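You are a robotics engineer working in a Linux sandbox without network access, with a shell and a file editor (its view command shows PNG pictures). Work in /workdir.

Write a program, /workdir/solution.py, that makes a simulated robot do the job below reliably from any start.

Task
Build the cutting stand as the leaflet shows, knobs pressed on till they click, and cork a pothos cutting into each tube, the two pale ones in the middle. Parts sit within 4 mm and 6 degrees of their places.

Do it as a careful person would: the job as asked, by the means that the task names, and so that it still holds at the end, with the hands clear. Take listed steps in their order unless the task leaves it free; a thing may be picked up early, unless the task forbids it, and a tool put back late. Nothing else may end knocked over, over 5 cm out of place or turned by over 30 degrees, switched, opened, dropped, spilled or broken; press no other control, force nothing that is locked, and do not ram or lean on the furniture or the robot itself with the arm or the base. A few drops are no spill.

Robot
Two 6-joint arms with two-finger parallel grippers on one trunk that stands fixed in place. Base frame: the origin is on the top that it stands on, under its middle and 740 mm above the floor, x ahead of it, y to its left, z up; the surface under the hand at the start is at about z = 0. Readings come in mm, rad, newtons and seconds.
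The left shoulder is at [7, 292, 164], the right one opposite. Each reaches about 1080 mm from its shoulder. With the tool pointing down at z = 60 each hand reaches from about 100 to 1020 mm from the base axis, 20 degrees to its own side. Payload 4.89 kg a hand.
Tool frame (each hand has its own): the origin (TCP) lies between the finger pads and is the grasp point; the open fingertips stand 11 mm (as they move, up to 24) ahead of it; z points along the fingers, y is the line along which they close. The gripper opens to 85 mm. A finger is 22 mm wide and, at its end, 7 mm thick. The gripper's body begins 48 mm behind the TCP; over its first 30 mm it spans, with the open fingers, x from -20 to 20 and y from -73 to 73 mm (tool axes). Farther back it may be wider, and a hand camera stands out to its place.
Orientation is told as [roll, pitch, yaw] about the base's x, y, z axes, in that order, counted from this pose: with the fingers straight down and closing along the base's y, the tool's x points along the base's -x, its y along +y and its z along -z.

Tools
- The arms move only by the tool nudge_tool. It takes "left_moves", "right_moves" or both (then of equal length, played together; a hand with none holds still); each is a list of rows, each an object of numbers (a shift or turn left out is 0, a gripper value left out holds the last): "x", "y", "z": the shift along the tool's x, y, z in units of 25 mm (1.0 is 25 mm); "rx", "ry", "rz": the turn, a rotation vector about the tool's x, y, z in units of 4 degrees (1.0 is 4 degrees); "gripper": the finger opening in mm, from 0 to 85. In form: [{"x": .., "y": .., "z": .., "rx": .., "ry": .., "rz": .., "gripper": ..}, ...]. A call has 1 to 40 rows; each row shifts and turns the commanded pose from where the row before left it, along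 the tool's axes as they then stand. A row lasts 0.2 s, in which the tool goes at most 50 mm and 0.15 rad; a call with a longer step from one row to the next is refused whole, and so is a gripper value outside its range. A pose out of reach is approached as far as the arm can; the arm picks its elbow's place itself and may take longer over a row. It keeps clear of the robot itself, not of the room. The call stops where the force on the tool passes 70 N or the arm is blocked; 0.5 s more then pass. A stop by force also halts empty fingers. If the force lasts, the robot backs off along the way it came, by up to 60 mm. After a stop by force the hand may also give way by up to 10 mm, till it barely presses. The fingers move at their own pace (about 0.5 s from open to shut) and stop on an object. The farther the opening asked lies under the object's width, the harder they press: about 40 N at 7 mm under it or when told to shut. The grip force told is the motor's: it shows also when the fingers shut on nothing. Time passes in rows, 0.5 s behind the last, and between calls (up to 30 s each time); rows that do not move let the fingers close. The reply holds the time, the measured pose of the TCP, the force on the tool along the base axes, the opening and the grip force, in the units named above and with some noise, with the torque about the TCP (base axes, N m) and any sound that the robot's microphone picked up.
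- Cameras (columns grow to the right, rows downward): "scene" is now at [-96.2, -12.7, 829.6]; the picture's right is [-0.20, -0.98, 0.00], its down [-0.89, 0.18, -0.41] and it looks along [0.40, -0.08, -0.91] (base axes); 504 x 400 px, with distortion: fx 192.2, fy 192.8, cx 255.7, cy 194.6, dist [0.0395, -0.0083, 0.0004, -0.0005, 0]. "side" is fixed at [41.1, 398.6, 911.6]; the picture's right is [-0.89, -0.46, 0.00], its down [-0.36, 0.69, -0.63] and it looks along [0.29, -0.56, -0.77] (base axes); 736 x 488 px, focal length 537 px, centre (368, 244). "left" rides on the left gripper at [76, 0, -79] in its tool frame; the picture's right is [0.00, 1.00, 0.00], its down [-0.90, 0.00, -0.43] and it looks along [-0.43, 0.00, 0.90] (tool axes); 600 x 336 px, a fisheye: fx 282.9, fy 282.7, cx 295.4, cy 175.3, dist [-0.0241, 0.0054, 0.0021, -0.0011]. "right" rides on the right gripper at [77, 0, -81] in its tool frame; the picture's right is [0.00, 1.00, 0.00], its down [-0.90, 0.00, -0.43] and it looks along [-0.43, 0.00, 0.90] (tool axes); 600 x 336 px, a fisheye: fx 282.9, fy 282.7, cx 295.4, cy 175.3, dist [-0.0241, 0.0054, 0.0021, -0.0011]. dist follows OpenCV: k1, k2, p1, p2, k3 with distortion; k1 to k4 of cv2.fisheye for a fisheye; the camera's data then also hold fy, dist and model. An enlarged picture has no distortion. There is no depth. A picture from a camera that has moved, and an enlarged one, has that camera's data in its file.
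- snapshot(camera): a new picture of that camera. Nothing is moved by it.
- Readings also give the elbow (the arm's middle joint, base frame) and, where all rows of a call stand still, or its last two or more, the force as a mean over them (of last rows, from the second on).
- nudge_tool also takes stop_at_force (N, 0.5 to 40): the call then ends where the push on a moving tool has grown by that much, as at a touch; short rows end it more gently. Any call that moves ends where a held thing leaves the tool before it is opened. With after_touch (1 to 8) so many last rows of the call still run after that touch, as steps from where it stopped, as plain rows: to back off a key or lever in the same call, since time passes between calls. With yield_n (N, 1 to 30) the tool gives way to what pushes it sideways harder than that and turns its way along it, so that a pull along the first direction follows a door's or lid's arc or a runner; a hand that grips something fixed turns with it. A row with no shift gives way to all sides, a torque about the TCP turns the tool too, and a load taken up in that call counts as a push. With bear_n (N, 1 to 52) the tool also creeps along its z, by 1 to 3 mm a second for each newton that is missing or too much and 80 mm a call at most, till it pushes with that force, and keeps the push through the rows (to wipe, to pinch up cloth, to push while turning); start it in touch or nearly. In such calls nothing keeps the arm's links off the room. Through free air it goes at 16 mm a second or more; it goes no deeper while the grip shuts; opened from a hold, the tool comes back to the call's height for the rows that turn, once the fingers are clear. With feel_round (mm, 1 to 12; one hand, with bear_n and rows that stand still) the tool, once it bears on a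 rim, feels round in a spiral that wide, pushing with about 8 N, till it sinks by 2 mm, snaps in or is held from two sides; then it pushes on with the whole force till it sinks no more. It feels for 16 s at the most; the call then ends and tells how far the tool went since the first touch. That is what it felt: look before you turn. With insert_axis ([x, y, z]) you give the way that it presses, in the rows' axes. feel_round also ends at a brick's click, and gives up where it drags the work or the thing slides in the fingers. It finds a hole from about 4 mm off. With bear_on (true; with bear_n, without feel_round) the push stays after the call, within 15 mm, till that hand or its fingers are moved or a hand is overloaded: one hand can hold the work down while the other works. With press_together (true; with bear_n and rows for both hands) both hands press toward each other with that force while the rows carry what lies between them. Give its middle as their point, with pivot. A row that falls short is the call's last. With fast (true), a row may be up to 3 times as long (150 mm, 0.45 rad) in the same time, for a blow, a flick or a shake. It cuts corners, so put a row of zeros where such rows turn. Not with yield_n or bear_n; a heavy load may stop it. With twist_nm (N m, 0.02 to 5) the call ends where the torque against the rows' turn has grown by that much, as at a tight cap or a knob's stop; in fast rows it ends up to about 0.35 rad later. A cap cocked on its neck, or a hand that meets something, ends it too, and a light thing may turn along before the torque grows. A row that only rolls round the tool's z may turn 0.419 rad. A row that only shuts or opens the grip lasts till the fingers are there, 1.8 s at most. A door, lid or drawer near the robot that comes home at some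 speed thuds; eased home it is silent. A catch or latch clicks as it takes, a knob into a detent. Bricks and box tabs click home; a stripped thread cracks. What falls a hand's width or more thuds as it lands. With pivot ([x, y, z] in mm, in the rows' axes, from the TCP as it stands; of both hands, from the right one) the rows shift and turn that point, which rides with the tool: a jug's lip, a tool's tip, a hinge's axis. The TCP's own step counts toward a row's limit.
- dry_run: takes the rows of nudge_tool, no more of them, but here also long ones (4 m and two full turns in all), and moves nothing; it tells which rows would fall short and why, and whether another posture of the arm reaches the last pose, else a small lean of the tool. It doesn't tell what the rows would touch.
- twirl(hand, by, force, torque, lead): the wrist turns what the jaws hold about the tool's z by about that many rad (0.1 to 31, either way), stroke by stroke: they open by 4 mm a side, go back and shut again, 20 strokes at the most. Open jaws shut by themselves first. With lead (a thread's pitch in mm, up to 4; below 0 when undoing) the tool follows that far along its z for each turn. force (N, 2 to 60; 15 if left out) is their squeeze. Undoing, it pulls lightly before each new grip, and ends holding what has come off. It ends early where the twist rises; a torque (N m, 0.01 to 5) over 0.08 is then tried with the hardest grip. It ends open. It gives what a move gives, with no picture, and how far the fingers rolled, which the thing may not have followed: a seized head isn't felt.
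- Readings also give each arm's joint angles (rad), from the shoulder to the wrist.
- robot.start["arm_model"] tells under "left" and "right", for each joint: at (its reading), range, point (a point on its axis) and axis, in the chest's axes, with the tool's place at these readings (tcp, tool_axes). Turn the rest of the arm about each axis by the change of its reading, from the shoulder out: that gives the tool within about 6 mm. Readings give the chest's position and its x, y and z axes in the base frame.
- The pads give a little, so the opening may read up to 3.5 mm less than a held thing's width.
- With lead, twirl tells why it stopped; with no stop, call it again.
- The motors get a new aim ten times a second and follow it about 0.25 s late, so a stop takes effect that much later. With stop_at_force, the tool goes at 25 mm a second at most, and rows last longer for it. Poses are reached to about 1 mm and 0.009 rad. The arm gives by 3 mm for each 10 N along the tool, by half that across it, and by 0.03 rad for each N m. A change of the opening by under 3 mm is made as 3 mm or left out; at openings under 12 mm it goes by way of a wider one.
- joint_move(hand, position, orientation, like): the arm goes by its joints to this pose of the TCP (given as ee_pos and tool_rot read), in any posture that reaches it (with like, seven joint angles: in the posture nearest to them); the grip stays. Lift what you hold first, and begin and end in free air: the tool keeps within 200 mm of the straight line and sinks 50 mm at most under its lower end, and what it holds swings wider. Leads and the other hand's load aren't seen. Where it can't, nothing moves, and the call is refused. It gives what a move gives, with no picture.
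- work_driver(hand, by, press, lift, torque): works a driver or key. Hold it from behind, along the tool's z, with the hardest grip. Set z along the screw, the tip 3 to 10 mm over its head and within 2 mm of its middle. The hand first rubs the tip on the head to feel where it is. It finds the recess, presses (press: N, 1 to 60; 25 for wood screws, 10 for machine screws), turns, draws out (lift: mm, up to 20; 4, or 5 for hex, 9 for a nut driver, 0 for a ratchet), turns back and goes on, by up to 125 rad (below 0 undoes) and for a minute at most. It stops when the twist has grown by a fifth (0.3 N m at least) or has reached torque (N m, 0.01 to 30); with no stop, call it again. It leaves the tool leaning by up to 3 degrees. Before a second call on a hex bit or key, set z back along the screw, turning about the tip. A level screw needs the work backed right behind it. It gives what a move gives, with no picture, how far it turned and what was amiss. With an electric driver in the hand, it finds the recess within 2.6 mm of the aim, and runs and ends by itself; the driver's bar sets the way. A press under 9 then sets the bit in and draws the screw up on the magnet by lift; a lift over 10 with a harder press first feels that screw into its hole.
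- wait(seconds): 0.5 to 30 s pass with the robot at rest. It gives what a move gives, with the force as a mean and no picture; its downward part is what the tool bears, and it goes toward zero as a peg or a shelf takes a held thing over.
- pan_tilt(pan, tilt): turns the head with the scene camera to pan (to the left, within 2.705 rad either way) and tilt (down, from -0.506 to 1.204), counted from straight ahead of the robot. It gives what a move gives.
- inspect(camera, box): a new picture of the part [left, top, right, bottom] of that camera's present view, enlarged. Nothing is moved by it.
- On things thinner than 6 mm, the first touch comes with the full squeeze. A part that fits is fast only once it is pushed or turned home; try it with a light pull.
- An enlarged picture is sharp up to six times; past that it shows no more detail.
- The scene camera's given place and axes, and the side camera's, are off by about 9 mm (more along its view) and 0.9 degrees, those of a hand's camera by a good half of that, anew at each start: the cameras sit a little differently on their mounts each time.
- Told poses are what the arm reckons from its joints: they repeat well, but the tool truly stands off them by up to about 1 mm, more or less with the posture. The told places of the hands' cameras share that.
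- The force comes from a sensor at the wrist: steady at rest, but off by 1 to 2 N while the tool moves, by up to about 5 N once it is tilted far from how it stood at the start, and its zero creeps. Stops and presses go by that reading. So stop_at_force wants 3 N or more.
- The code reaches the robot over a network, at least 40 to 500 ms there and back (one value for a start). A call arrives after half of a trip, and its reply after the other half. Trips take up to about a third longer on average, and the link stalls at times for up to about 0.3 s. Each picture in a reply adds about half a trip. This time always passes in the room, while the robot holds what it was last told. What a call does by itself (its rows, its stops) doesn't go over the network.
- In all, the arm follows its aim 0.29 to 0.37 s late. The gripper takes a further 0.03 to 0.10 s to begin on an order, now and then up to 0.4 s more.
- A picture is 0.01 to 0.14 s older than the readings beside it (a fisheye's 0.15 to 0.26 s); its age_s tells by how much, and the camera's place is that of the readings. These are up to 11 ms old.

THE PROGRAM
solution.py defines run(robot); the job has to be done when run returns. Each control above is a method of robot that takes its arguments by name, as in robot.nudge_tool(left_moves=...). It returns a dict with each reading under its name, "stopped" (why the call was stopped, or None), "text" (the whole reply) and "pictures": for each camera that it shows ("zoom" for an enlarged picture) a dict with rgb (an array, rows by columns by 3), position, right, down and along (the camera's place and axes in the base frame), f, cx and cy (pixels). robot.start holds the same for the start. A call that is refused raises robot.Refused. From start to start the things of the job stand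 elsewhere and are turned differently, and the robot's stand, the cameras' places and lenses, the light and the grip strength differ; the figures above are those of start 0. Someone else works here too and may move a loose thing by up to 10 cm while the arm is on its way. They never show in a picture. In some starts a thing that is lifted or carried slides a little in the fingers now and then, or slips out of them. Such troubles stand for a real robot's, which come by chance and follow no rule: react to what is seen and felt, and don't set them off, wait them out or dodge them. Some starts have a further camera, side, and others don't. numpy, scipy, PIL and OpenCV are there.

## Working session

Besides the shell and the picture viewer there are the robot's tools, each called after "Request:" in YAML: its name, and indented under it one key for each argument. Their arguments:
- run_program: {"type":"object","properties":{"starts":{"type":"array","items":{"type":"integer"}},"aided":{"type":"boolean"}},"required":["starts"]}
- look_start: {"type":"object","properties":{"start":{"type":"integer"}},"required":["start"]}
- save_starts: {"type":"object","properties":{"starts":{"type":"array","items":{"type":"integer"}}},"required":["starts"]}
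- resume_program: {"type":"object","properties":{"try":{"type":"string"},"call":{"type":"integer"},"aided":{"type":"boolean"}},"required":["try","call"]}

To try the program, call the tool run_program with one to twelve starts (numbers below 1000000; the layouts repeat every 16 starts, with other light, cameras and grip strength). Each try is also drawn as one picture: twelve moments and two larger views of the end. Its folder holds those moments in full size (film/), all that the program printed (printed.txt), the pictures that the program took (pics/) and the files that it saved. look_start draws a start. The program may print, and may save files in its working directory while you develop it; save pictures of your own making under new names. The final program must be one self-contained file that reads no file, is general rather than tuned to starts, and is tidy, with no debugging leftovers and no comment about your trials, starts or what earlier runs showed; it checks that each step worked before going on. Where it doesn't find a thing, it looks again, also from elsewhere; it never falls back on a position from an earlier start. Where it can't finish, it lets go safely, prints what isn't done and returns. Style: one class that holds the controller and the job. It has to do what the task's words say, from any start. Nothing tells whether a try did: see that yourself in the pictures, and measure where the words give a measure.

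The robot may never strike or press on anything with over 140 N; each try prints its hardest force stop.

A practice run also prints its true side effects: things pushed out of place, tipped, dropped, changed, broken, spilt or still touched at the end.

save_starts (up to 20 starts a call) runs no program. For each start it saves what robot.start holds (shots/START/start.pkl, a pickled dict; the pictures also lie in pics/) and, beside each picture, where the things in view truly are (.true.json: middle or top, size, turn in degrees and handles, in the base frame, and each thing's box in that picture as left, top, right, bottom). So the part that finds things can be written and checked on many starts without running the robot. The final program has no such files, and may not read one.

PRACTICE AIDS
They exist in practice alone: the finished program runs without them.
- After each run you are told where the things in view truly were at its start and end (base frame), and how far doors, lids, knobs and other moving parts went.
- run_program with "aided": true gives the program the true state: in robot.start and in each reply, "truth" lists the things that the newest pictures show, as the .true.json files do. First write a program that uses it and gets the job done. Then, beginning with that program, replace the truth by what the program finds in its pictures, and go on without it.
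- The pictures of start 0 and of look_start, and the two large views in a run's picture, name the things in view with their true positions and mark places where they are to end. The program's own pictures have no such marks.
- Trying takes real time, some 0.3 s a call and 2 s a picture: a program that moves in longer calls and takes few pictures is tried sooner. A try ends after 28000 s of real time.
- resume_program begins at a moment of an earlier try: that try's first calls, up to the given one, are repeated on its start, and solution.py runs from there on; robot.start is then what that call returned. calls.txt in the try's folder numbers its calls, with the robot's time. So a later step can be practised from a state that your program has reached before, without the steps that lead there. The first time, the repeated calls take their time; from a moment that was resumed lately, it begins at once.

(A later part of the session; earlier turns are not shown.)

```bash
cd /workdir && sed -n 1351,1800p solution.py
```

```text
            return near if fine and (turns < 3 or turns % 2) else corner + (high - corner) * self.random.uniform(0.2, 1, 6)

        return connect(first, last, free_part, waypoint, tries) if reached and rooms[1] > -3 else None

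    def travel(self, hand, goal, opening=None, alone=True, tries=120):
        """Takes the tool round everything known to the goal pose. Returns whether it got there."""
        if alone:
            self.park(other(hand))
        if opening is not None and opening < self.width(hand) - 5:
            self.grip(hand, opening)
        widest = min(max(opening or 0, self.width(hand)), 85)
        Q = self.route(hand, goal, widest, tries)
        if Q is None and tries > 50:
            Q = self.route(hand, goal, widest, tries, care=0.35)
        if Q is None:
            return False
        T = arm_at(self.arms[hand], Q)[0]
        spins = Rotation.from_matrix(T[:-1, :3, :3].transpose(0, 2, 1) @ T[1:, :3, :3]).magnitude()
        steps = np.maximum(np.linalg.norm(np.diff(T[:, :3, 3], axis=0), axis=1) / 45, spins / 0.135)
        gone = np.r_[0, np.cumsum(np.maximum(steps, np.abs(np.diff(Q, axis=0)).max(1) / 0.2) + 1e-9)]
        rows = np.arange(int(np.ceil(gone[-1])) + 2)
        pace = np.minimum(1, np.minimum(rows + 1, len(rows) - rows) / 3)
        marks = np.cumsum(pace) / pace.sum() * gone[-1]
        poses = arm_at(self.arms[hand], np.column_stack([np.interp(marks, gone, q) for q in Q.T]))[0]
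        poses[-1] = goal
        stopped = self.send(hand, [*poses, goal], opening)
        if stopped and "left the tool" not in stopped:
            self.bumps[hand].append(self.joints(hand))
            gone = joint_span(Q, self.joints(hand)).argmin()
            self.send(hand, T[max(gone - 12, 0):gone][::-2])
        off, twist = apart(goal, self.tool(hand))
        return not stopped and off < 4 and twist < 2

    def rests_for(self, place):
        """The postures of rest that may leave room at this place, the likelier first."""
        hand = nearer_hand(place)
        away = gap(place[None, None], np.array([200]), self.arm_blocks(hand, FOLDED[hand])[:1])[0] + 200
        rests = [dict(FOLDED), {**FOLDED, hand: SWUNG_IN}]
        return rests[::-1] if away < 60 else rests[:1 + (away < 200)]

    def park(self, hand):
        """Takes the arm to its posture of rest, if it isn't there yet."""
        rest = arm_at(self.arms[hand], self.rest[hand][None])[0][0]
        return apart(rest, self.aim[hand])[0] < 5 or self.travel(hand, rest, alone=False)


    # ------------------------------------------------------------ what is where

    def add(self, sort, T, shade=None, on=None):
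        thing = SimpleNamespace(name=f"{sort} {next(self.numbers)}", sort=sort, kind=KINDS[sort], shade=shade,
                                T=None, on=None, sure=False, tries=0)
        self.things.append(thing)
        self.note(thing, T, on)
        return thing

    def note(self, thing, T, on=None):
        """Keeps where the thing is and what it sits in; what sits in it goes along. T is None while it is held."""
        for rider in self.things:
            if rider.on is thing and T is not None:
                self.note(rider, T @ np.linalg.inv(thing.T) @ rider.T, thing)
        if T is not None and on is None:
            if thing.sort == "cutting":
                T, on = pose(T[:3, 3], axes_along(T[:3, 2], Z)), self.round_stem(T)
                T[2, 3] = max(T[2, 3], HOLDER_HEIGHT * (on is self.holder))
            for stand, seat in self.seats(thing.sort):
                if T[2, 2] > 0.98 and apart(T, seat)[0] < (9 if thing.sort == "tube" else 3.5):
                    T, on = seat if thing.sort == "tube" else T, stand
        thing.T, thing.on = T, on
        if T is None:
            self.blocks[thing.name] = []
        else:
            self.blocks[thing.name] = cutting_blocks(T) if thing.sort == "cutting" else boxes(thing.kind.shape, T)

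    def forget(self, thing, place):
        """Gives the thing up as lost somewhere near this place."""
        self.things = [known for known in self.things if known is not thing]
        self.last_seen[thing.sort] = [np.array(place), *self.last_seen[thing.sort][:2]]
        self.lost.append(thing.sort)
        del self.blocks[thing.name]

    def all_of(self, *sorts):
        return [thing for thing in self.things if thing.sort in sorts]

    def unfitted(self, sort, shade=None):
        """The known things of this sort and shade that aren't part of the stand yet."""
        return [thing for thing in self.all_of(sort) if thing.on is not self.plinth and shade in (None, thing.shade)]

    def holder_holes(self):
        return [self.holder.T @ pose((x, 0, HOLDER_HEIGHT)) for x in HOLDER_HOLES]

    def round_stem(self, T):
        """The holder or the tube in which the stem of a cutting at this pose stands, or None."""
        mouths = [(self.holder, hole) for hole in self.holder_holes()]
        mouths += [(tube, tube.T @ pose(145 * Z)) for tube in self.all_of("tube") if tube.on]
        stem = carry(T, np.outer(np.arange(-85, 5, 5), Z))
        return next((stand for stand, mouth in mouths if T[2, 2] > 0.4 and np.linalg.norm(stem - mouth[:3, 3], axis=1).min() < 14), None)

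    def seats(self, sort):
        """Where a thing of this sort can sit in the plinth or the rack, as (the stand, the pose)."""
        return ([(self.plinth, self.plinth.T @ seat) for step, seat, _ in STEPS if step == sort]
                + [(self.rack, self.rack.T @ pose((x, 0, 6))) for x in RACK_HOLES if sort == "tube"])

    # ------------------------------------------------------------ looking

    def screens(self, without=(), leaves=False):
        """The blocks that hide what lies behind them."""
        return [b for name, blocks in self.blocks.items() if name not in without
                and name.split()[0] not in ("top", "unseen", "walls", "guard", "tube")
                for b in (blocks[:-1] if name.startswith("cutting") and not leaves else blocks)]

    def shoot(self, hand, without=()):
        """A picture from a hand's camera, as a view in which the robot and the known things hide what they cover."""
        picture = self.robot.inspect(camera=hand, box=ZOOM)["pictures"]["zoom"]
        hidden = []
        for side in HANDS:
            centres, radii = arm_balls(arm_rods(self.arms[side], arm_at(self.arms[side], self.joints(side)[None])[1]))
            opening = min(self.width(side), 85)
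            balls = np.vstack([pad_balls(opening), hand_balls(opening)[7 * (side == hand):]])
            hidden += [np.column_stack([centres[0], radii + 12])[:-4 if side == hand else None],
                       np.column_stack([carry(self.tool(side), balls[:, :3]), balls[:, 3] + 2])]
        view = make_view(picture, self.eye[hand], hidden)
        veil(view, self.screens(without))
        return view

    def tool_for_view(self, hand, target, distance, yaw, lean=0.0, heading=0.0):
        """The tool pose from which the camera looks at the target, leaning by that much from straight down."""
        axes = turn(Z, heading) @ turn(Y, lean) @ turn(Z, yaw - heading) @ np.column_stack([Y, X, -Z])
        return pose(np.asarray(target, float) - distance * axes[:, 2], axes) @ np.linalg.inv(self.mount[hand])

    def viewpoints(self, hand, points, distance, without):
        """Tool poses with a view of the points: the poses, the directions of view and how good each view is."""
        target, arm = points.mean(0), self.arms[hand]
        slants = [(0, 0), *itertools.product((22, 42, 60, 76), range(0, 360, 30))]
        options = np.array([(far, yaw, *slant) for far in (0, 70, 160) for yaw in range(0, 360, 45) for slant in slants])
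        poses = np.stack([self.tool_for_view(hand, target, distance + far, *rest) for far, *rest in options])
        free = self.room_at(hand, poses, np.vstack([pad_balls(85), hand_balls(85)]), self.obstacles_for(hand)) > 25
        poses, options = poses[free], options[free]
        eyes, Q = (poses @ self.mount[hand])[:, :3, 3], joints_for(arm, poses)[0]
        centres, radii = arm_balls(arm_rods(arm, arm_at(arm, Q)[1])[:4])
        screens, seen = self.screens(without, True) + self.arm_blocks(other(hand), self.rest[other(hand)])[:7], np.zeros(len(poses))
        if len(self.load[other(hand)]):
            screens += ball_blocks(self.tool(other(hand)), hand_balls(self.width(other(hand)))[::2], 2)
        for point in points:
            seen += (hits(point, eyes - point, screens) > 1) & (rod_gap(centres, radii, eyes, point + 0 * eyes, 10) > 0)
        return poses, unit(target - eyes), seen / len(points) - options[:, 0] / 900 - (options[:, 2] / 130) ** 2

    def look(self, hand, points, count, distance=200, without=(), views=(), axis=0 * Z):
        """Adds views of the points, from well spread places, up to count; the other hand helps where this one can't.

        The views of a thin thing with this axis are across it, and spread round it.
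        """
        views, across = list(views), np.eye(3) - np.outer(axis, axis)
        for side in (hand, other(hand)):
            if len(views) >= count or len(self.load[side]) or side != hand and len(views) > 1:
                continue
            poses, ways, merit = self.viewpoints(side, points, distance, without)
            Q, merit = joints_for(self.arms[side], poses)[0], merit - 0.7 * (ways @ axis) ** 2
            for _ in range(count + 10):
                if len(views) == count or not np.any(merit > 0):
                    break
                spreads = [90 - np.abs(angle_between(ways @ across, view.told[:3, 2] @ across) - 90) for view in views]
                spread = np.min([*spreads, np.full(len(ways), 60)], 0)
                best = np.argmax(merit + spread / 70 - 0.06 * np.abs(Q - self.joints(side)).max(1) - 9 * (merit <= 0))
                if self.travel(side, poses[best], 85, tries=12):
                    views.append(self.shoot(side, without))
                    merit[angle_between(ways, ways[best]) < 12] = 0
                else:
                    merit[np.abs(Q - Q[best]).max(1) < 0.5] = 0
        return views

    def look_at(self, hand, thing, count, views=()):
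        """Adds close views of the thing, up to count."""
        distance = 300 if np.ptp(thing.kind.balls[:, 0]) > 150 else 190
        axis = thing.T[:3, 2] * (thing.sort in ("cutting", "tube"))
        return self.look(hand, self.marks_of(thing), count, distance, [thing.name], views, axis)

    # ------------------------------------------------------------ finding

    def survey(self):
        """Looks over the whole top with both hands, sets their cameras right and notes all that they show."""
        stations = {"right": ((230, -330, 520, 30), (460, -330, 520, 0), (200, -90, 520, 40), (450, -70, 520, 0),
                              (300, -20, 400, -75), (300, -20, 380, 90)),
                    "left": ((430, 100, 520, 0), (400, 320, 520, 0), (170, 220, 520, -40), (300, 20, 400, 75),
                             (300, 20, 380, -90))}
        seen = {hand: [] for hand in HANDS}
        for hand in HANDS[::-1]:
            for x, y, distance, yaw in stations[hand]:
                if any(self.travel(hand, self.tool_for_view(hand, (x, y, 0), distance, yaw + by), 85) for by in (0, 30, -30, 90)):
                    seen[hand].append(self.shoot(hand))
                if seen["right"] and len(self.blocks["unseen"]) < 3:
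                    self.blocks["unseen"].append(block(matches(HOLDER, seen["right"])[0][1], (165, 45, 205)))
        views = seen["left"] + seen["right"]
        boards = [(shape, matches(shape, views)[0][1]) for shape in (PLINTH, RAIL)]
        for hand in HANDS:
            boards = list(zip((PLINTH, RAIL), calibrate(self.eye[hand], seen[hand], boards)))
        leaflet = matches(LEAFLET, views, ((380, 680), (-300, 250)), turns=(-15, 15))[0][1]
        self.blocks["leaflet"] = leaflet_blocks(leaflet)
        score, second = matches(LEAFLET, views, ((380, 680), (leaflet[1, 3] + 420, 800)), turns=(-9, 9))[0]
        if score > 0.2:
            self.blocks["other kit"] = other_kit_blocks(second)
        self.holder, self.rack = (self.add(sort, locate(KINDS[sort].shape, views)[0][1]) for sort in ("holder", "rack"))
        self.plinth = self.add("plinth", boards[0][1])
        for _, hole in self.seats("tube")[4:]:
            self.add("tube", hole)
        for view in views:
            veil(view, self.screens())
        self.blocks["walls"] = find_walls(views, leaflet[0, 3] + 205)
        rail = self.add("rail", boards[1][1])
        self.blocks["unseen"] = [block(pose((330, -100, 0)), (400, 570, 70)), block(self.holder.T, (160, 50, 205))]
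        for hand in HANDS[::-1]:
            seen[hand] += self.look(hand, self.marks_of(self.plinth), 4, 250, [self.plinth.name, rail.name])
            own = [view for view in seen[hand] if view.eye is self.eye[hand]]
            self.note(self.plinth, calibrate(self.eye[hand], own, boards, (3, 2, 2))[0])
            if hand == "right":
                seen[hand] += self.look(hand, carry(self.holder.T, brick((-130, 0, 130), (-45, 45), [25])), 4, 340)
        views = seen["left"] + seen["right"]
        for sort in ("upright", "knob", "cutting"):
            self.discover(sort, views, TABLE, heights=[0])
        del self.blocks["unseen"][0]
        for view in views:
            veil(view, self.screens())
        self.unseen = unseen_share(views)

    def discover(self, sort, views, area, heights=(0, 28)):
        """Notes the things of this sort that the views show in the area and that aren't known yet."""
        kind = KINDS[sort]
        if sort == "cutting":
            holes = self.holder_holes() + [seat for _, seat in self.seats(sort) if self.fitted("rail", STEPS[2][1])]
            found = find_cuttings(views, area, holes, [thing.T for thing in self.all_of(sort) if thing.T is not None])
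        else:
            found = find_tubes(views, area) if sort == "tube" else locate(kind.shape, views, kind.count, heights, area=area)
        for share, T in found:
            shade = shade_of(T, views) if sort == "cutting" else None
            solid = self.obstacles(["unseen", *(cutting.name for cutting in self.all_of("cutting"))])
            apart_from_all = sort == "cutting" or gap(middle_of(kind.shape, T)[None, None], np.zeros(1), solid) > 2
            missing = sum(thing.shade == shade for thing in self.all_of(sort)) < (2 if shade else kind.count)
            if share > (0.25 if sort == "knob" else 0.5) and apart_from_all and missing:
                self.add(sort, T, shade).sure = share > 0.75

    def search(self, sort, enough, looks=14):
        """Looks near the last place of such a thing, and where the top was seen least, till there is enough."""
        low = self.obstacles(["top", "unseen", *(thing.name for thing in self.all_of("cutting"))])
        need = self.unseen + 0.01 + sum(100 * np.exp(-np.linalg.norm(CELLS - place, axis=1) / 120) for place in self.last_seen[sort])
        need *= gap(CELLS[:, None] - np.outer((0, 16), Z), np.zeros(2), low) > 5
        near, views, height = np.linalg.norm(CELLS - CELLS[:, None], axis=2) < 75, [], 190 if sort == "tube" else 75
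        for _ in range(looks):
            if enough():
                break
            patch = np.flatnonzero(near[np.argmax(near @ need)])
            points = CELLS[patch[np.argsort(-need[patch])[:16:2]]]
            before, middles = self.blocks["unseen"], (points.mean(0), *self.last_seen[sort])
            self.blocks["unseen"] = before + [block(pose(middle * (1, 1, 0)), (200, 200, height)) for middle in middles]
            new = self.look(nearer_hand(points[0]), points + (height - 75) * Z / 3, 3 + (sort == "tube"), 225 + height)
            self.blocks["unseen"] = before
            need *= unseen_share(new)
            need[patch] *= 0.1
            views = views[-9:] + new
            if new:
                self.discover(sort, views, around(points.mean(0), 200))
        return enough()

    def recover(self):
        """Looks for the things that were given up as lost."""
        while self.lost:
            sort = self.lost.pop()
            self.search(sort, lambda: len(self.all_of(sort)) == KINDS[sort].count, 6)

    def marks_of(self, thing):
        """Points of the thing that a view should show."""
        if thing.sort == "cutting":
            return carry(thing.T, np.outer((-70, -35, 4, 8, 12), Z))
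        corners = np.vstack(thing.kind.shape.solids)
        return carry(thing.T, np.linspace(corners.min(0), corners.max(0), 7)[1:-1])

    def refit(self, thing, views):
        """The thing's pose by these views, and how well they agree with it; after a poor fit it is sought close by."""
        shape, place = thing.kind.shape, thing.T[:3, 3]
        others = [known.T for known in self.all_of(thing.sort) if known is not thing and known.T is not None]
        if thing.sort == "knob":
            return fit_knob(thing.T, views)
        if thing.sort == "tube":
            T, share = fit_tube(thing.T, views)
            return tube_at_rest(T), share
        if thing.sort == "cutting":
            T, share = fit_cutting(thing.T, views, firmness=2.0)
            found = [fit_corked(pose(place), views)[::-1]] if thing.on and thing.T[2, 2] > 0.97 else []
            if max([(share, T), *found], key=lambda match: match[0])[0] < 0.7:
                found += find_cuttings(views, around(place, 60), [], others)
        else:
            T, share = fit_part(shape, thing.T, views)
            turns = None if shape is UPRIGHT else yaw_of(thing.T) + np.array([-80, 80])
            found = locate(shape, views, 2, area=around(place, 120), turns=turns) if share < 0.85 else []
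            found = [(score - 0.1, F) for score, F in found if all(len(distinct(shape, [(1, F), (1, O)])) > 1 for O in others)]
        return max([(share, T), *found], key=lambda match: match[0])[::-1]

    def examine(self, hand, thing):
        """Looks closely at the thing, unless that was just done, and notes where it is. Returns whether it is there."""
        if thing is self.examined:
            return True
        self.examined = thing
        if thing.on is self.rack:
            self.follow(hand, thing.on)
            return True
        views = self.look_at(hand, thing, 2 if thing.sort in ("upright", "rail") else 3)
        if len(views) < 2:
            return True
        T, share = self.refit(thing, views)
        if share < (0.35 if thing.sort == "knob" else 0.45):
            self.forget(thing, thing.T[:3, 3])
            if thing.on is self.holder:
                self.follow(hand, self.holder)
            self.discover(thing.sort, views, around(T[:3, 3], 120))
            return False
        self.note(thing, T)
        thing.shade, thing.sure = thing.shade and shade_of(T, views), True
        if thing.sort == "cutting" and len(self.all_of("knob")) < 2:
            self.discover("knob", views, around(T[:3, 3], 80))
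        if thing.sort == "knob" and abs(T[2, 2]) < 0.5:
            views = self.look(hand, self.marks_of(thing), 3, 170, [thing.name], axis=np.cross(Z, T[:3, 2])) + views
            self.note(thing, fit_knob(T, views)[0])
        if thing.sort == "tube" and T[2, 2] < 0.9:
            self.tell_ends(hand, thing)
        return True

    def tell_ends(self, hand, tube):
        """Looks closely at both ends of a fallen tube, to note which is its bottom."""
        def rounded(T):
            views = self.look(hand, carry(T, np.outer((-5, 0, 10), Z)), 1, 170, [tube.name], axis=2 * T[:3, 2])
            return sum(roundness(T, view) for view in views)

        self.note(tube, max((tube.T, other_way_up(tube.T, 145)), key=rounded))

    def follow(self, hand, stand):
        """Looks whether the plinth, the rack or the holder is where it was, and finds it anew if it isn't."""
        views = self.look_at(hand, stand, 2)
        T, share = self.refit(stand, views) if views else (stand.T, 1)
        if share < 0.5:
            without = [thing.name for thing in self.things if stand is thing or stand is thing.on]
            T, share = self.refit(stand, views + self.look(hand, self.marks_of(stand), 3, 480, without))
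        self.note(stand, T)

    # ------------------------------------------------------------ planning

    def ease(self, hand, poses, way, without, spare=0.0):
        """How well the open hand comes to each pose along its fingers, up to 2; far below zero if it doesn't."""
        pads, body = np.vstack([pad_balls(way.opening), pad_balls(way.width)]), hand_balls(way.opening)
        blocks, top = self.obstacles_for(hand, [*without, "top"]), self.blocks["top"]
        alive, room = np.flatnonzero(gap(placed_balls(poses, pads), pads[:, 3], top) > 1), np.full(len(poses), -9.0)
        tips = rest = np.full(len(alive), 1e3)
        for back in (0, 22, APPROACH):
            T = poses[alive] @ pose(-back * Z)
            tips = np.minimum(tips, gap(placed_balls(T, pads), pads[:, 3], blocks))
            rest = np.minimum(rest, self.room_at(hand, T, body, blocks + top))
            free = (tips > 0.5 + spare / 2) & (rest > 1.5 + spare)
            alive, tips, rest = alive[free], tips[free], rest[free]
        stretch = 1 - ramp(joints_for(self.arms[hand], poses[alive])[0][:, 2], 0.3, 0.9)
        room[alive] = np.minimum(tips, 6) / 6 + np.minimum(rest, 24) / 24 - stretch
        for side, failed in self.failures:
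            room -= (side == hand) * np.exp(-np.linalg.norm((poses - failed)[:, :3] * (3, 3, 3, 0.05), axis=(1, 2)))
        return room

    def put_ease(self, hand, thing, held, way, places, height, spare=0.0):
        """The tool poses that let the held thing down to these places from this height, and the ease of each."""
        puts = places @ np.linalg.inv(held)
        without = [thing.name] + [tube.name for tube in self.all_of("tube") if tube.on is self.plinth
                                  and np.linalg.norm(tube.T[:2, 3] - places[0, :2, 3]) < 5]
        room = self.ease(hand, puts, way, without, spare)
        free = np.flatnonzero(room > -5)
        over = self.room_at(hand, shifted(puts[free], height * Z), hand_balls(way.width), self.obstacles_for(hand, without))
        room[free[over < 3 + spare]] = -9
        return puts, room

    def seat_ease(self, hand, thing, way, seat):
        """How well the hand, holding the thing in this way, sets it into the seat."""
        places, height = self.plinth.T @ seat @ thing.kind.rolls, thing.kind.entry + HOVER
        return self.put_ease(hand, thing, np.linalg.inv(way.poses[0]), way, places, height, 1.5)[1].max() if way.seats else -9

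    def take_ease(self, hand, thing, way, places):
        """How well the hand takes the thing from each of these places, by the steepest pose of this way."""
        takes = places[:, None] @ way.poses
        return self.ease(hand, takes[np.arange(len(places)), takes[:, :, 2, 2].argmin(1)], way, [thing.name])

    def outlook(self, thing, places):
        """How well the thing could later be taken from each of these places, by a grasp that serves to seat it."""
        seats = [seat for sort, seat, shade in STEPS if (sort, shade) == (thing.sort, thing.shade)]
        seat, best = min(seats, key=lambda seat: self.fitted(thing.sort, seat) is not None), np.full(len(places), -4.0)
        rest, self.rest = self.rest, dict(FOLDED)
        self.blocks["stand"] = [block(self.plinth.T @ pose(70 * Z), (175, 23, 70))] * (thing.sort == "cutting")
        for hand in HANDS:
            ways = [(self.seat_ease(hand, thing, way, seat) - way.cost, way) for way in thing.kind.grasps if way.seats and way.cost < 1.25]
            for score, way in sorted(ways, key=lambda pair: -pair[0])[:None if thing.sort in ("knob", "tube") else 4]:
                best = np.maximum(best, score + self.take_ease(hand, thing, way, places))
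        self.rest, self.blocks["stand"] = rest, []
        return best

    def openness(self, thing, places):
        """How easy the thing would be to take at each of these places; where it couldn't be, how much room is round it."""
        blocks = self.obstacles([thing.name, "top"]) + [b for hand in HANDS for b in self.arm_blocks(hand, self.rest[hand])]
        room = gap(placed_balls(places, thing.kind.balls[[0]] if thing.sort == "cutting" else thing.kind.balls).mean(1)[:, None]
                   + COLUMN[:, :3], COLUMN[:, 3], blocks)
        narrow = [way for way in thing.kind.grasps if way.opening < way.width + 10]
        scores = [self.take_ease(hand, thing, way, places) - way.cost for hand in HANDS for way in narrow[2::3]]
        return np.minimum(room, 20) / 25 + np.maximum(np.max(scores, 0), -2)

    def best_takes(self, thing, frame, ways, hands, without):
        """For each hand and each of the ways, told in this frame, of taking the thing: the best tool pose, if any."""
        options = []
        for hand, way in itertools.product(hands, ways):
            takes = frame @ way.poses
            scores = self.ease(hand, takes, way, without) - way.cost - 0.3 * (1 + takes[:, 2, 2])
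            if thing.sort == "cutting" and without:
                balls = np.vstack([pad_balls(way.opening), hand_balls(way.opening)])
                scores += np.minimum(gap(placed_balls(takes, balls), balls[:, 3], self.blocks[thing.name][-1:]), 0) / 20
            take = takes[scores.argmax()]
            options.append(SimpleNamespace(hand=hand, way=way, score=scores.max(), take=take, held=np.linalg.inv(take) @ thing.T,
                                           rest=dict(self.rest)))
        return [option for option in options if option.score > -4]

    def passes(self, thing, option, shifts):
        """Whether the hand can move from the option's pose through these shifts."""
        balls = np.vstack([pad_balls(option.way.width), hand_balls(option.way.width)])
        riders = [rider.name for rider in self.things if rider.on is thing]
        return self.room_at(option.hand, track(option.take, shifts), balls, self.obstacles_for(option.hand, [thing.name, "top", *riders])).min() > 0

    def brushing(self, thing, poses):
        """How much the thing would brush its neighbours on its way through these poses."""
        riders = [rider.name for rider in self.things if rider.on is thing]
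        at = placed_balls(poses, thing.kind.balls).reshape(-1, 1, 3)
        room = gap(at, np.zeros(1), self.obstacles([thing.name, "top", *riders])).reshape(len(poses), -1)
        depth = np.maximum(thing.kind.balls[:, 3] - room, 0)
        return np.maximum(depth - depth[0], 0).max(0).sum() / 15

    def way_out(self, thing, option):
        """Shifts that lift the thing from among its neighbours or out of its hole, and what they cost."""
        if thing.on:
            ways = [[(60 if thing.on is self.rack else thing.kind.entry + 18) * thing.T[:3, 2]]]
        else:
            slides = [far * aside + 3 * Z for far in (25, 55, 95) for aside in level_ways(thing.T, 45)]
            ways = [[60 * Z]] + [[slide, slide + 60 * Z] for slide in slides]
        best = (None, 9.0)
        for shifts in ways:
            if best[1] > 0.2 and self.passes(thing, option, shifts):
                cost = 0 if thing.on else self.brushing(thing, track(thing.T, shifts))
                best = min(best, (shifts, cost + (len(shifts) - 1) * np.linalg.norm(shifts[0]) / 150), key=lambda way: way[1])
        return best

    def best_rest(self, thing, planner, enough):
        """The planner's best plan for the thing, with the other arm at rest in one posture or, if that isn't enough, another."""
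        best = None
        for self.rest in self.rests_for(thing.T[:3, 3]):
```

```bash
cd /workdir && sed -n 1801,2307p solution.py
```

```text
            best = max(filter(None, (best, planner())), key=lambda plan: plan.score, default=None)
            if best and best.score > enough:
                break
        return best

    def plan(self, thing, seat=None, hands=HANDS):
        """The best grasp by which a hand takes the thing and, if a seat is given, sets it there; None if there is none."""
        return self.best_rest(thing, lambda: self.best_grasp(thing, seat, hands), 0.5)

    def best_grasp(self, thing, seat, hands):
        options = self.best_takes(thing, thing.T, thing.kind.grasps, hands, [thing.name])
        for option in options * (seat is not None):
            option.score += self.seat_ease(option.hand, thing, option.way, seat)
        options = sorted((option for option in options if option.score > -4), key=lambda option: -option.score)[:6]
        for option in options:
            option.lift, cost = self.way_out(thing, option)
            option.score -= cost
        return max((option for option in options if option.lift), key=lambda option: option.score, default=None)

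    def best_push(self, thing):
        """The best push by shut fingers that takes the thing toward the open; None if there is none."""
        if thing.sort == "cutting":
            levers = carry(thing.T, np.array([(8, 65), (25, 65), (-22, 65), (-45, 65), (75, -30)])[..., None] * Z)
        else:
            levers = [(aim, None) for aim in self.marks_of(thing)[1:4]]
        tries = [(aim, way, far, pushed(thing.T, aim, pivot, far * way))
                 for (aim, pivot), way, far in itertools.product(levers, level_ways(thing.T, 30), (25, 50, 80))
                 if thing.sort != "cutting" or unit(thing.T[:3, 3] - aim) @ way > -0.3 or abs((aim - thing.T[:3, 3]) @ thing.T[:3, 2]) < 10]
        gains = self.openness(thing, np.stack([path[-1] for *_, path in tries]))
        gains -= [far / 100 + 0.5 * self.brushing(thing, path) for _, _, far, path in tries]
        best, takes = SimpleNamespace(score=-9, hand=None), {}
        for gain, (aim, way, far, path) in sorted(zip(gains, tries), key=lambda pair: -pair[0]):
            if gain + 1 > best.score and (key := (*aim, *way)) not in takes:
                takes[key] = self.best_takes(thing, pose(aim, axes_along(Z, way)), [PUSHES], HANDS, [])
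            for option in takes[key] if gain + 1 > best.score else ():
                slide = (far + (aim - carry(option.take, fingertip(PUSHES.width) * Z)) @ way - 18) * way
                if gain + option.score > best.score and self.passes(thing, option, [slide]):
                    best = SimpleNamespace(**{**vars(option), "score": gain + option.score, "lift": [slide], "end": path[-1]})
        return best if best.hand else None

    def plan_shove(self, slides):
        """The best grasp for sliding the holder by one of these shifts, each given with its gain; None if there is none."""
        holder, best = self.holder, SimpleNamespace(score=-np.inf, hand=None)
        options = self.best_takes(holder, holder.T, holder.kind.grasps, HANDS, [holder.name])
        for gain, slide in slides:
            gain -= self.brushing(holder, track(holder.T, [slide])) / 2
            for option in options:
                if gain + option.score > best.score and self.passes(holder, option, [slide]):
                    best = SimpleNamespace(**{**vars(option), "score": gain + option.score, "lift": [slide]})
        return best if best.hand else None

    def helpful_slides(self, thing):
        """The shifts of the holder that would leave more room to take the thing, as (gain, shift)."""
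        holder, home, slides = self.holder, self.holder.T, []
        solid = self.obstacles([holder.name, "top", *(cutting.name for cutting in self.all_of("cutting"))])
        for slide in [0 * X] + [home[:3, :3] @ (far * aside) for far in (35, 65, 100, 140) for aside in level_ways(home, 30)]:
            if not slides or gap(placed_balls(track(home, [slide])[1:], holder.kind.balls), holder.kind.balls[:, 3], solid).min() > 4:
                self.note(holder, shifted(home, slide))
                slides.append((self.openness(thing, thing.T[None])[0] - np.linalg.norm(slide) / 100, slide))
        self.note(holder, home)
        return [(gain, slide) for gain, slide in slides if gain > slides[0][0] + 0.7]

    def free_spots(self, thing, near):
        """Level poses on the top at which the thing could rest clear of all else, the best first, and how good they are."""
        spots = ground(((120, 620), (-470, 330)))[::10, ::10].reshape(-1, 3)
        spots = np.stack([flat_pose(*spot, yaw) for spot in spots for yaw in range(0, 360, 45)])
        blocks = self.obstacles([thing.name, "top"]) + [block(self.plinth.T, (200, 60, 100))]
        blocks += [rod(arm.base * (1, 1, 0), arm.base, 170) for arm in self.arms.values()]
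        balls, places = thing.kind.balls[::len(thing.kind.balls) // 12 + 1], spots @ thing.kind.rests[0]
        room = gap(placed_balls(places, balls), balls[:, 3], blocks)
        room = np.minimum(room, 50) + 0.5 * np.minimum(gap(places[:, None, :3, 3], np.zeros(1), blocks), 100) - 1e3 * (room < 8)
        waiting = [b for sort in ("upright", "rail", "knob", "cutting") for part in self.unfitted(sort) for b in self.blocks[part.name]]
        merit = room / 40 + np.minimum(gap(placed_balls(places, balls), balls[:, 3], waiting), 60) / 15
        merit -= np.linalg.norm(places[:, :3, 3] - near, axis=1) / 500
        order = np.argsort(-merit)[:min(400, np.sum(merit > -5))]
        return spots[order], merit[order]

    # ------------------------------------------------------------ taking and setting down

    def in_place(self, thing, view):
        """Whether a last view from just before the grasp still shows the thing where it was."""
        if thing.sort == "cutting":
            body = carry(thing.T, np.outer(np.linspace(3 if thing.on else -80, 14, 32), Z))
            colour = np.maximum(*(tint_at([view], name, body)[0] for name in ("cork", "stem")))
            share = np.mean(colour[sighted(view, body)[1]].tolist() + [1])
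        else:
            subject = thing.on if thing.sort == "tube" else thing
            share = abs(fit(subject.kind.shape, subject.T, [view], ON_TOP, (3, 2), firmness=30.0)[1]) if subject else 1
        return share > (0.3 if thing.sort in ("knob", "holder") or thing.tries > 3 else 0.6)

    def reach_for(self, thing, plan):
        """Brings the open fingers round the thing. Returns whether they got there without meeting anything."""
        hand, self.rest, self.examined = plan.hand, plan.rest, None
        thing.tries += 1
        self.failures.append((hand, plan.take))
        if not self.travel(hand, plan.take @ pose(-APPROACH * Z), plan.way.opening):
            return False
        if not self.in_place(thing, self.shoot(hand, [thing.name, *([thing.on.name] if thing.on else [])])):
            return False
        if self.slide(hand, plan.take, 25, stop_at_force=5 if thing.sort == "cutting" else 10):
            self.release(hand, plan.way.opening)
            return False
        return True

    def pick(self, thing, plan):
        """Takes the thing by the planned grasp and lifts it. Returns whether the hand holds it."""
        hand, way = plan.hand, plan.way
        if not self.reach_for(thing, plan):
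            return False
        for under in thing.kind.closing:
            self.grip(hand, way.width - under)
            if thing.sort == "cutting" and self.squeezes(hand):
                self.settle(hand)
                if self.state[hand + "_finger_force"] > 1.4:
                    break
        if not self.holds(hand) or abs(self.width(hand) - way.width + 1) > (9 if thing.sort == "cutting" else 4):
            self.release(hand, way.opening)
            if thing.sort == "tube" and thing.tries > 1:
                self.forget(thing, thing.T[:3, 3])
            return False
        self.failures.pop()
        off = twist_between(plan.held, np.linalg.inv(self.tool(hand)) @ thing.T)
        self.note_hold(hand, thing, twisted(plan.held, off * (1, 0, 1, 0, 1, 0)))
        origin = thing.T
        self.note(thing, None)
        for shift in plan.lift:
            self.slide(hand, shifted(plan.take, shift), 70)
            if not self.still_held(hand, thing, origin):
                return False
        return True

    def shove(self, slides):
        """Slides the holder by the best of these shifts, or first takes a cutting out of its way. Returns whether either was tried."""
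        plan, holder = self.plan_shove(slides), self.holder
        if plan is None:
            return False
        ahead = self.cuttings_near([b for T in track(holder.T, plan.lift)[1::2] for b in boxes(HOLDER, T)], -3)
        ahead = [cutting for cutting in ahead if cutting.tries < 2 and (take := self.plan(cutting)) and take.score > 0]
        if ahead:
            self.move_aside(ahead)
            return True
        if not self.reach_for(holder, plan):
            self.follow(plan.hand, holder)
            return True
        before = holder.T
        self.grip(plan.hand, plan.way.width - holder.kind.closing[0])
        if self.holds(plan.hand):
            self.failures.pop()
            self.slide(plan.hand, shifted(plan.take, plan.lift[0]), 25, stop_at_force=10)
            self.note(holder, shifted(before, (self.tool(plan.hand) - plan.take)[:3, 3] * (1, 1, 0)))
        self.release(plan.hand, plan.way.opening)
        self.follow(plan.hand, holder)
        self.holder_shift += (holder.T - before)[:3, 3]
        return True

    def push(self, thing):
        """Pushes a thing that can't be taken toward the open."""
        plan = self.best_rest(thing, lambda: self.best_push(thing), 0.5)
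        if plan is None:
            thing.tries += 2
            if thing.tries > 5:
                self.forget(thing, thing.T[:3, 3])
        elif self.reach_for(thing, plan):
            self.slide(plan.hand, shifted(plan.take, plan.lift[0]), 20, stop_at_force=4)
            share = apart(self.tool(plan.hand), plan.take)[0] / np.linalg.norm(plan.lift[0])
            self.note(thing, between(thing.T, plan.end, [share])[0])
            self.release(plan.hand, plan.way.opening)

    def note_hold(self, hand, thing, held):
        thing.held = held
        self.load[hand] = np.column_stack([carry(held, thing.kind.balls[:, :3]), thing.kind.balls[:, 3]])

    def still_held(self, hand, thing, origin=None):
        """Whether the thing is still in the fingers; if not, it is taken to be back at its origin, or lost below them."""
        if len(self.load[hand]) and not self.holds(hand):
            if origin is None:
                self.forget(thing, self.tool(hand)[:3, 3] * (1, 1, 0))
            else:
                self.note(thing, origin)
            self.load[hand], above = np.zeros((0, 4)), shifted(self.aim[hand], 50 * Z)
            if self.room_at(hand, above[None], hand_balls(self.width(hand)), self.obstacles_for(hand)) > 5:
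                self.slide(hand, above, 80)
        return len(self.load[hand]) > 0

    def bring(self, hand, thing, goal):
        """Carries the held thing till the tool is at the goal. Returns whether it got there, still holding it."""
        arrived = self.travel(hand, goal)
        return self.still_held(hand, thing) and arrived

    def release(self, hand, opening):
        """Opens the fingers and draws them back."""
        self.grip(hand, opening)
        self.load[hand] = np.zeros((0, 4))
        self.slide(hand, self.aim[hand] @ pose(-APPROACH * Z), 80)

    def see_hold(self, hand, thing, own):
        """Lets the other hand look at the held thing from the side, and notes how it sits in the fingers.

        Returns by how much that moves its lower end; None if the views don't tell.
        """
        rest, tool, before = self.rest[hand], self.tool(hand), thing.held
        self.rest[hand], thing.T = self.joints(hand), tool @ before
        veil(own, self.screens())
        views = self.look_at(other(hand), thing, 3, [own])
        middle, fits = carry(thing.T, 8 * Z) if thing.sort == "cutting" else carry(tool, 14 * Z), []
        for degrees in (0, -14, 14, -28, 28, -44, 44, -60, 60, -78, 78):
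            T = pose(middle, turn(tool[:3, 1], degrees)) @ pose(-middle) @ thing.T
            if thing.sort in ("cutting", "tube"):
                fits.append((fit_stem if thing.sort == "cutting" else fit_tube)(T, views))
            else:
                fits.append(fit(thing.kind.shape, T, views, FREE, (10, 6, 3, 2), firmness=2.0))
        T, share = max(fits, key=lambda found: found[1] - apart(found[0], thing.T)[1] / 500)
        self.rest[hand], thing.T = rest, None
        if len(views) < 2 or share < (0.35 if thing.sort == "cutting" else 0.5):
            return None
        self.note_hold(hand, thing, np.linalg.inv(tool) @ T)
        end = thing.kind.balls[:, 2].min() * Z
        return np.linalg.norm(carry(thing.held, end) - carry(before, end))

    def set_down(self, hand, thing, way):
        """Lays the held thing on a free part of the top; failing that, on what lies below it."""
        spots, merit = self.free_spots(thing, self.tool(hand)[:3, 3] * (0.5, 0.3, 0) + 150 * X)
        grasp = np.linalg.inv(thing.held)
        lies = [T for rest in thing.kind.rests for T in sorted(rest @ thing.kind.rolls, key=lambda T: (T @ grasp)[2, 2])[:2]]
        places = (spots[:, None] @ np.stack(lies)).reshape(-1, 4, 4)
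        merit = np.tile(np.repeat(merit, len(lies)) + self.outlook(thing, places), 3)
        places = np.concatenate([shifted(places, above * Z) for above in (0, 8, 22)])
        puts, room = self.put_ease(hand, thing, thing.held, way, places, 45)
        merit += room - 2 * puts[:, 2, 2] - places[:, 2, 3] / 10 - 99 * (room < -5)
        merit -= 0.05 * np.abs(joints_for(self.arms[hand], puts)[0] - self.joints(hand)).sum(1)
        for best in np.argsort(-merit)[:min(20, np.sum(room > -5)):4]:
            if len(self.load[hand]) and self.bring(hand, thing, shifted(puts[best], 45 * Z)):
                self.slide(hand, shifted(puts[best], -2 * Z), 25, stop_at_force=4)
                self.note(thing, places[best])
                self.release(hand, way.opening)
        if len(self.load[hand]):
            self.let_go(hand, way.opening)
            self.forget(thing, self.tool(hand)[:3, 3] * (1, 1, 0))

    def let_go(self, hand, opening):
        """Lowers what the hand holds till it touches, and opens the fingers."""
        self.slide(hand, shifted(self.aim[hand], -self.aim[hand][2, 3] * Z), 25, stop_at_force=4)
        self.release(hand, opening)

    # ------------------------------------------------------------ fitting

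    def track_stand(self, hand, view, close):
        """Whether the view agrees with the stand's place; a close view from above also corrects it."""
        guide = next((rail for rail in self.all_of("rail") if rail.on is self.plinth), self.plinth)
        veil(view, self.screens([guide.name]) + ball_blocks(self.tool(hand), self.load[hand], 4))
        T, share = fit(guide.kind.shape, guide.T, [view], ON_TOP, (4, 2, 2), firmness=100.0)
        if share > 0.5 and close:
            self.note(self.plinth, T @ np.linalg.inv(guide.T) @ self.plinth.T)
        return share < 0 or share > 0.3 and apart(T, guide.T)[0] < 2

    def hover(self, hand, thing, way, seat):
        """Brings the held thing over its seat. Gives the pose that it is to have on the plinth, or None."""
        height, places = thing.kind.entry + HOVER, seat @ thing.kind.rolls
        puts, room = self.put_ease(hand, thing, thing.held, way, self.plinth.T @ places, height, -1.5)
        turning = np.abs(joints_for(self.arms[hand], shifted(puts, height * Z))[0] - self.joints(hand)).sum(1)
        for best in np.argsort(0.2 * np.sqrt(turning) - room)[:min(3, np.sum(room > -5))]:
            if len(self.load[hand]) and self.bring(hand, thing, shifted(puts[best], height * Z)):
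                return places[best]
        return None

    def let_down(self, hand, thing, put, feel):
        """Lowers the held thing till the tool is at put, and may feel round on a rim that it meets. Returns whether it is home."""
        soft = thing.sort == "cutting"
        self.park(other(hand))
        for above in (8, 4):
            self.slide(hand, shifted(put, (thing.kind.entry + above) * Z), 40, stop_at_force=8)
            if above > 4:
                self.aim[hand][:3, 3] = self.tool(hand)[:3, 3]
        for _ in range(3):
            down = self.aim[hand][2, 3] - put[2, 3] + (1.5 if soft else 9)
            met = self.slide(hand, shifted(self.aim[hand], -down * Z), 10 if down < 40 else 25, stop_at_force=4 if soft else 8)
            short = self.tool(hand)[2, 3] - put[2, 3]
            if short < {"cutting": 12.5, "knob": 7, "tube": 11}.get(thing.sort, 3.5):
                return bool(met) or soft
            if not (feel and self.holds(hand)):
                break
            self.send(hand, [self.aim[hand]] * 2, bear_n=10, feel_round=5, insert_axis=(-self.aim[hand][2, :3]).tolist())
            if self.tool(hand)[2, 3] - put[2, 3] > short - 2:
                break
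        return False

    def insert(self, hand, thing, way, seat):
        """Sets the held thing into its seat on the plinth and lets go; if it doesn't go home, it is laid aside."""
        hold_known, stand_known, misses = thing.sort != "cutting", False, 0
        for _ in range(7):
            place = self.hover(hand, thing, way, seat) if misses < 3 else None
            if place is None:
                break
            view = self.shoot(hand)
            if not self.track_stand(hand, view, thing.kind.entry < 50) and not stand_known:
                self.follow(other(hand), self.plinth)
                stand_known = True
                continue
            moved = 0 if hold_known else self.see_hold(hand, thing, view)
            put = self.plinth.T @ place @ np.linalg.inv(thing.held)
            if moved is None and thing.sort == "cutting" and thing.tries < 4:
                self.failures.append((hand, put))
                misses += 1
                continue
            if moved and moved > 6:
                continue
            # An upright that sits askew in the fingers would tip over while it is felt round: it is looked at first.
            feel = thing.sort != "cutting" and (thing.sort != "upright" or misses > 0)
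            if self.let_down(hand, thing, put, feel) or not self.holds(hand):
                self.note(thing, self.plinth.T @ place, self.plinth)
                self.release(hand, way.opening)
                break
            self.slide(hand, shifted(self.aim[hand], (put[2, 3] + thing.kind.entry + HOVER - self.aim[hand][2, 3]) * Z), 40)
            if self.still_held(hand, thing):
                self.failures.append((hand, put))
                self.follow(other(hand), self.plinth)
            hold_known, misses = False, misses + 1
        if len(self.load[hand]):
            self.set_down(hand, thing, way)

    def press(self, hand, point, force):
        """Presses down on the point with the fingertips. Returns how much higher it was met; None if out of reach."""
        opening, tips = 13, pose((0, 0, -fingertip(13)))
        poses = np.stack([pose(point, turn(Z, yaw) @ FINGERS_DOWN) @ tips for yaw in ALL_ROUND])
        room = self.room_at(hand, shifted(poses, 3 * Z), hand_balls(opening), self.obstacles_for(hand))
        best = np.argmax(np.minimum(room, 20) - np.abs(joints_for(self.arms[hand], poses)[0] - self.joints(hand)).sum(1))
        if room[best] < 3 or not self.travel(hand, shifted(poses[best], 30 * Z), opening):
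            return None
        self.slide(hand, shifted(poses[best], -6 * Z), 25, stop_at_force=4)
        met = self.tool(hand)[2, 3] - poses[best][2, 3]
        if force and -4 < met < 12:
            self.slide(hand, shifted(poses[best], -22 * Z), 10, stop_at_force=force)
            self.slide(hand, shifted(poses[best], 6 * Z), 25)
            self.slide(hand, shifted(poses[best], -6 * Z), 15, stop_at_force=4)
            met = self.tool(hand)[2, 3] - poses[best][2, 3]
        self.slide(hand, shifted(poses[best], 40 * Z), 80)
        return met

    def looks_seated(self, thing, views):
        """Whether the views show the thing in its seat; a single view of a cork tells that only if it is from the side."""
        if thing.sort == "cutting":
            T, share = fit_corked(thing.T, views)
            share *= len(views) > 1 or angle_between(thing.T[:3, 3] - views[0].told[:3, 3], -Z) > 65
        else:
            T, share = fit(thing.kind.shape, thing.T, views, FREE, (5, 3, 2), firmness=5.0)
        return share > (0.5 if len(views) < 2 else 0.3) and apart(T, thing.T)[0] < 3.5

    def seated(self, hand, thing):
        """Whether the thing sits in its seat: a knob is pressed and felt, a tube is felt, the rest are looked at."""
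        if thing.sort in ("knob", "tube"):
            top = carry(thing.T, (22.5 if thing.sort == "knob" else 145) * Z)
            met = self.press(hand, top, 40 if thing.sort == "knob" else 0)
            if thing.sort == "knob" and self.clicks <= sum(knob.on is self.plinth for knob in self.all_of("knob")) - 1:
                met = self.press(hand, top, 40)
            return met is None or abs(met) < 2.5
        views = [self.shoot(hand, [thing.name])]
        return self.looks_seated(thing, views) or self.looks_seated(thing, self.look_at(hand, thing, 3, views))

    # ------------------------------------------------------------ the job

    def best_plan(self, things, seat=None):
        """Chooses among the things, looks closely at the chosen one and plans its grasp. Gives both."""
        plans = [(thing, self.plan(thing, seat)) for thing in things]
        thing, plan = max(plans, key=lambda pair: (pair[1].score if pair[1] else -9) - 0.3 * pair[0].tries)
        self.rest = plan.rest if plan else self.rests_for(thing.T[:3, 3])[0]
        if thing is self.examined:
            return thing, plan
        hand = plan.hand if plan else nearer_hand(thing.T[:3, 3])
        if not self.examine(hand, thing):
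            return None, None
        plan = self.plan(thing, seat, [hand])
        return thing, plan if plan and plan.score > 1 + (seat is not None) else self.plan(thing, seat)

    def cuttings_near(self, blocks, distance):
        """The loose cuttings that lie over these blocks or within this distance of them."""
        balls = KINDS["cutting"].balls
        return [cutting for cutting in self.unfitted("cutting") if not cutting.on and gap(
            carry(cutting.T, balls[:, :3]) - np.outer((0, 20, 40), Z)[:, None], balls[:, 3], blocks).min() < distance]

    def move_aside(self, things):
        """Lays one of the things on a free part of the top; if it is hard to take, makes room or pushes it into the open."""
        thing, plan = self.best_plan(things)
        if thing is None:
            return
        if not (thing.on or plan and plan.score > -0.5):
            at = np.abs(carry(np.linalg.inv(self.holder.T), middle_of(thing.kind.shape, thing.T))) - (150, 35, 0)
            if (3 < at[:2].max() or at[2] > 35) and at[:2].max() < 80 and self.holder.tries < 4 and self.shove(self.helpful_slides(thing)):
                return
        if plan and (thing.on or plan.score > -0.5 or thing.tries % 2 == 0):
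            if self.pick(thing, plan):
                self.set_down(plan.hand, thing, plan.way)
        elif thing.on:
            thing.tries += 1
        else:
            self.push(thing)

    def hindering(self, thing, seat):
        """The other loose cuttings that make the thing harder to take, or to set into the seat if one is given."""
        def score(without):
            kept = {cutting.name: self.blocks.pop(cutting.name) for cutting in without}
            plan = self.plan(thing, seat)
            self.blocks.update(kept)
            return plan.score if plan else -9

        places = self.blocks[thing.name] + self.blocks[self.plinth.name] * (seat is not None)
        near = [cutting for cutting in self.cuttings_near(places, 90) if cutting is not thing and cutting.tries < 4]
        free = score(near) if near else 0
        if free < -8:
            return [cutting for cutting in self.cuttings_near(self.blocks[thing.name], 20) if cutting is not thing and cutting.tries < 4]
        return [cutting for cutting in near if score([c for c in near if c is not cutting]) < free - 0.7]

    def make_way(self, thing, seat=None):
        """Helps a thing that can't go straight to its seat: it is laid aside, or a cutting that hinders it."""
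        self.move_aside(self.hindering(thing, seat) + [thing] * (thing.sort == "cutting") or [thing])

    def fitted(self, sort, seat):
        """The thing of this sort that is known to sit in this seat, or None."""
        return next((thing for thing in self.all_of(sort) if thing.on is self.plinth
                     and np.linalg.norm((thing.T - self.plinth.T @ seat)[:3, 3]) < 10), None)

    def install(self, sort, seat, shade):
        """Does one step of the leaflet. Returns whether it is done."""
        hand, tried = nearer_hand(carry(self.plinth.T, seat[:3, 3])), False
        for turns in range(16):
            self.recover()
            thing = self.fitted(sort, seat)
            if thing and self.seated(hand, thing):
                return True
            if thing:
                self.examined = None
                self.examine(hand, thing)
                continue
            if turns > 13 or not self.search(sort, lambda: self.fitted(sort, seat) or self.unfitted(sort, shade)):
                break
            if tried and sort == "cutting" and not self.install("tube", shifted(seat, -145 * Z), None):
                break
            things, tried = sorted(self.unfitted(sort, shade), key=lambda thing: thing.on is self.rack), False
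            stuck = [thing for thing in things if thing.on and thing.on.sort == "tube"]
            thing, plan = self.best_plan(things[:1] if sort == "tube" else stuck or things, seat)
            if thing is None or thing.on is self.plinth:
                continue
            if not (plan and (plan.score > 0.5 or thing.tries or sort != "cutting")):
                self.make_way(thing, seat)
            elif self.pick(thing, plan):
                hand, tried = plan.hand, True
                self.insert(hand, thing, plan.way, seat)
        return False

    def take_stock(self):
        """Finds all the parts."""
        self.survey()
        for thing in self.all_of("knob", "cutting"):
            if not thing.sure and not thing.on:
                self.examine(nearer_hand(thing.T[:3, 3]), thing)
        self.search("cutting", lambda: len(self.all_of("cutting")) == 4, 8)
        self.blocks["unseen"] = []

    def clear_parts(self):
        """Takes the cuttings off the parts that they lie on."""
        for _ in range(10):
            self.recover()
            parts = [b for thing in self.all_of("plinth", "rail", "upright", "knob") for b in self.blocks[thing.name]]
            lying = self.cuttings_near(parts, 5)
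            if not lying and len(self.all_of("upright", "knob")) < 4:
                lying = [cutting for cutting in self.unfitted("cutting") if cutting.T[2, 3] > 24 and not cutting.on]
            lying = [cutting for cutting in lying if cutting.tries < 4]
            if lying:
                self.make_way(max(lying, key=lambda cutting: cutting.T[2, 3] - 5 * cutting.tries))

    def check_cuttings(self, steps):
        """Looks the cuttings over and corks any again that isn't home. Gives the steps that stay undone."""
        corks = np.array([carry(self.plinth.T @ seat, 8 * Z) for _, seat, _ in steps])
        views = self.look(nearer_hand(corks[0]), corks, 3, 260, [cutting.name for cutting in self.all_of("cutting")])
        home = [(step, self.fitted(*step[:2])) for step in steps]
        doubtful = [step for step, cutting in home if not (cutting and self.looks_seated(cutting, views))]
        return [step for step in doubtful if not self.install(*step)]

    def put_holder_back(self):
        """Slides the holder back to where it stood, if it was slid aside."""
        self.rest = dict(FOLDED)
        for _ in range(4):
            if np.linalg.norm(self.holder_shift) > 20:
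                self.shove([(share, -share * self.holder_shift) for share in (1, 0.8, 0.5)])

    def work(self):
        """Does the whole job, leaves both hands empty and clear, and prints what isn't done."""
        undone = list(STEPS)
        try:
            self.take_stock()
            self.clear_parts()
            while undone and (self.install(*undone[0]) or undone[0][0] == "cutting"):
                undone.pop(0)
            self.put_holder_back()
            undone = undone or self.check_cuttings(STEPS[-4:])
        except self.robot.Refused as refusal:
            print("The robot refused a move:", refusal)
        for hand in HANDS:
            if len(self.load[hand]):
                self.let_go(hand, min(self.width(hand) + 15, 85))
        for hand in HANDS:
            self.park(hand)
        for sort, seat, shade in undone:
            print(f"Not done: the {shade + ' ' if shade else ''}{sort}, {seat[0, 3]:.0f} mm from the plinth's middle.")


def run(robot):
    CuttingStand(robot).work()
```

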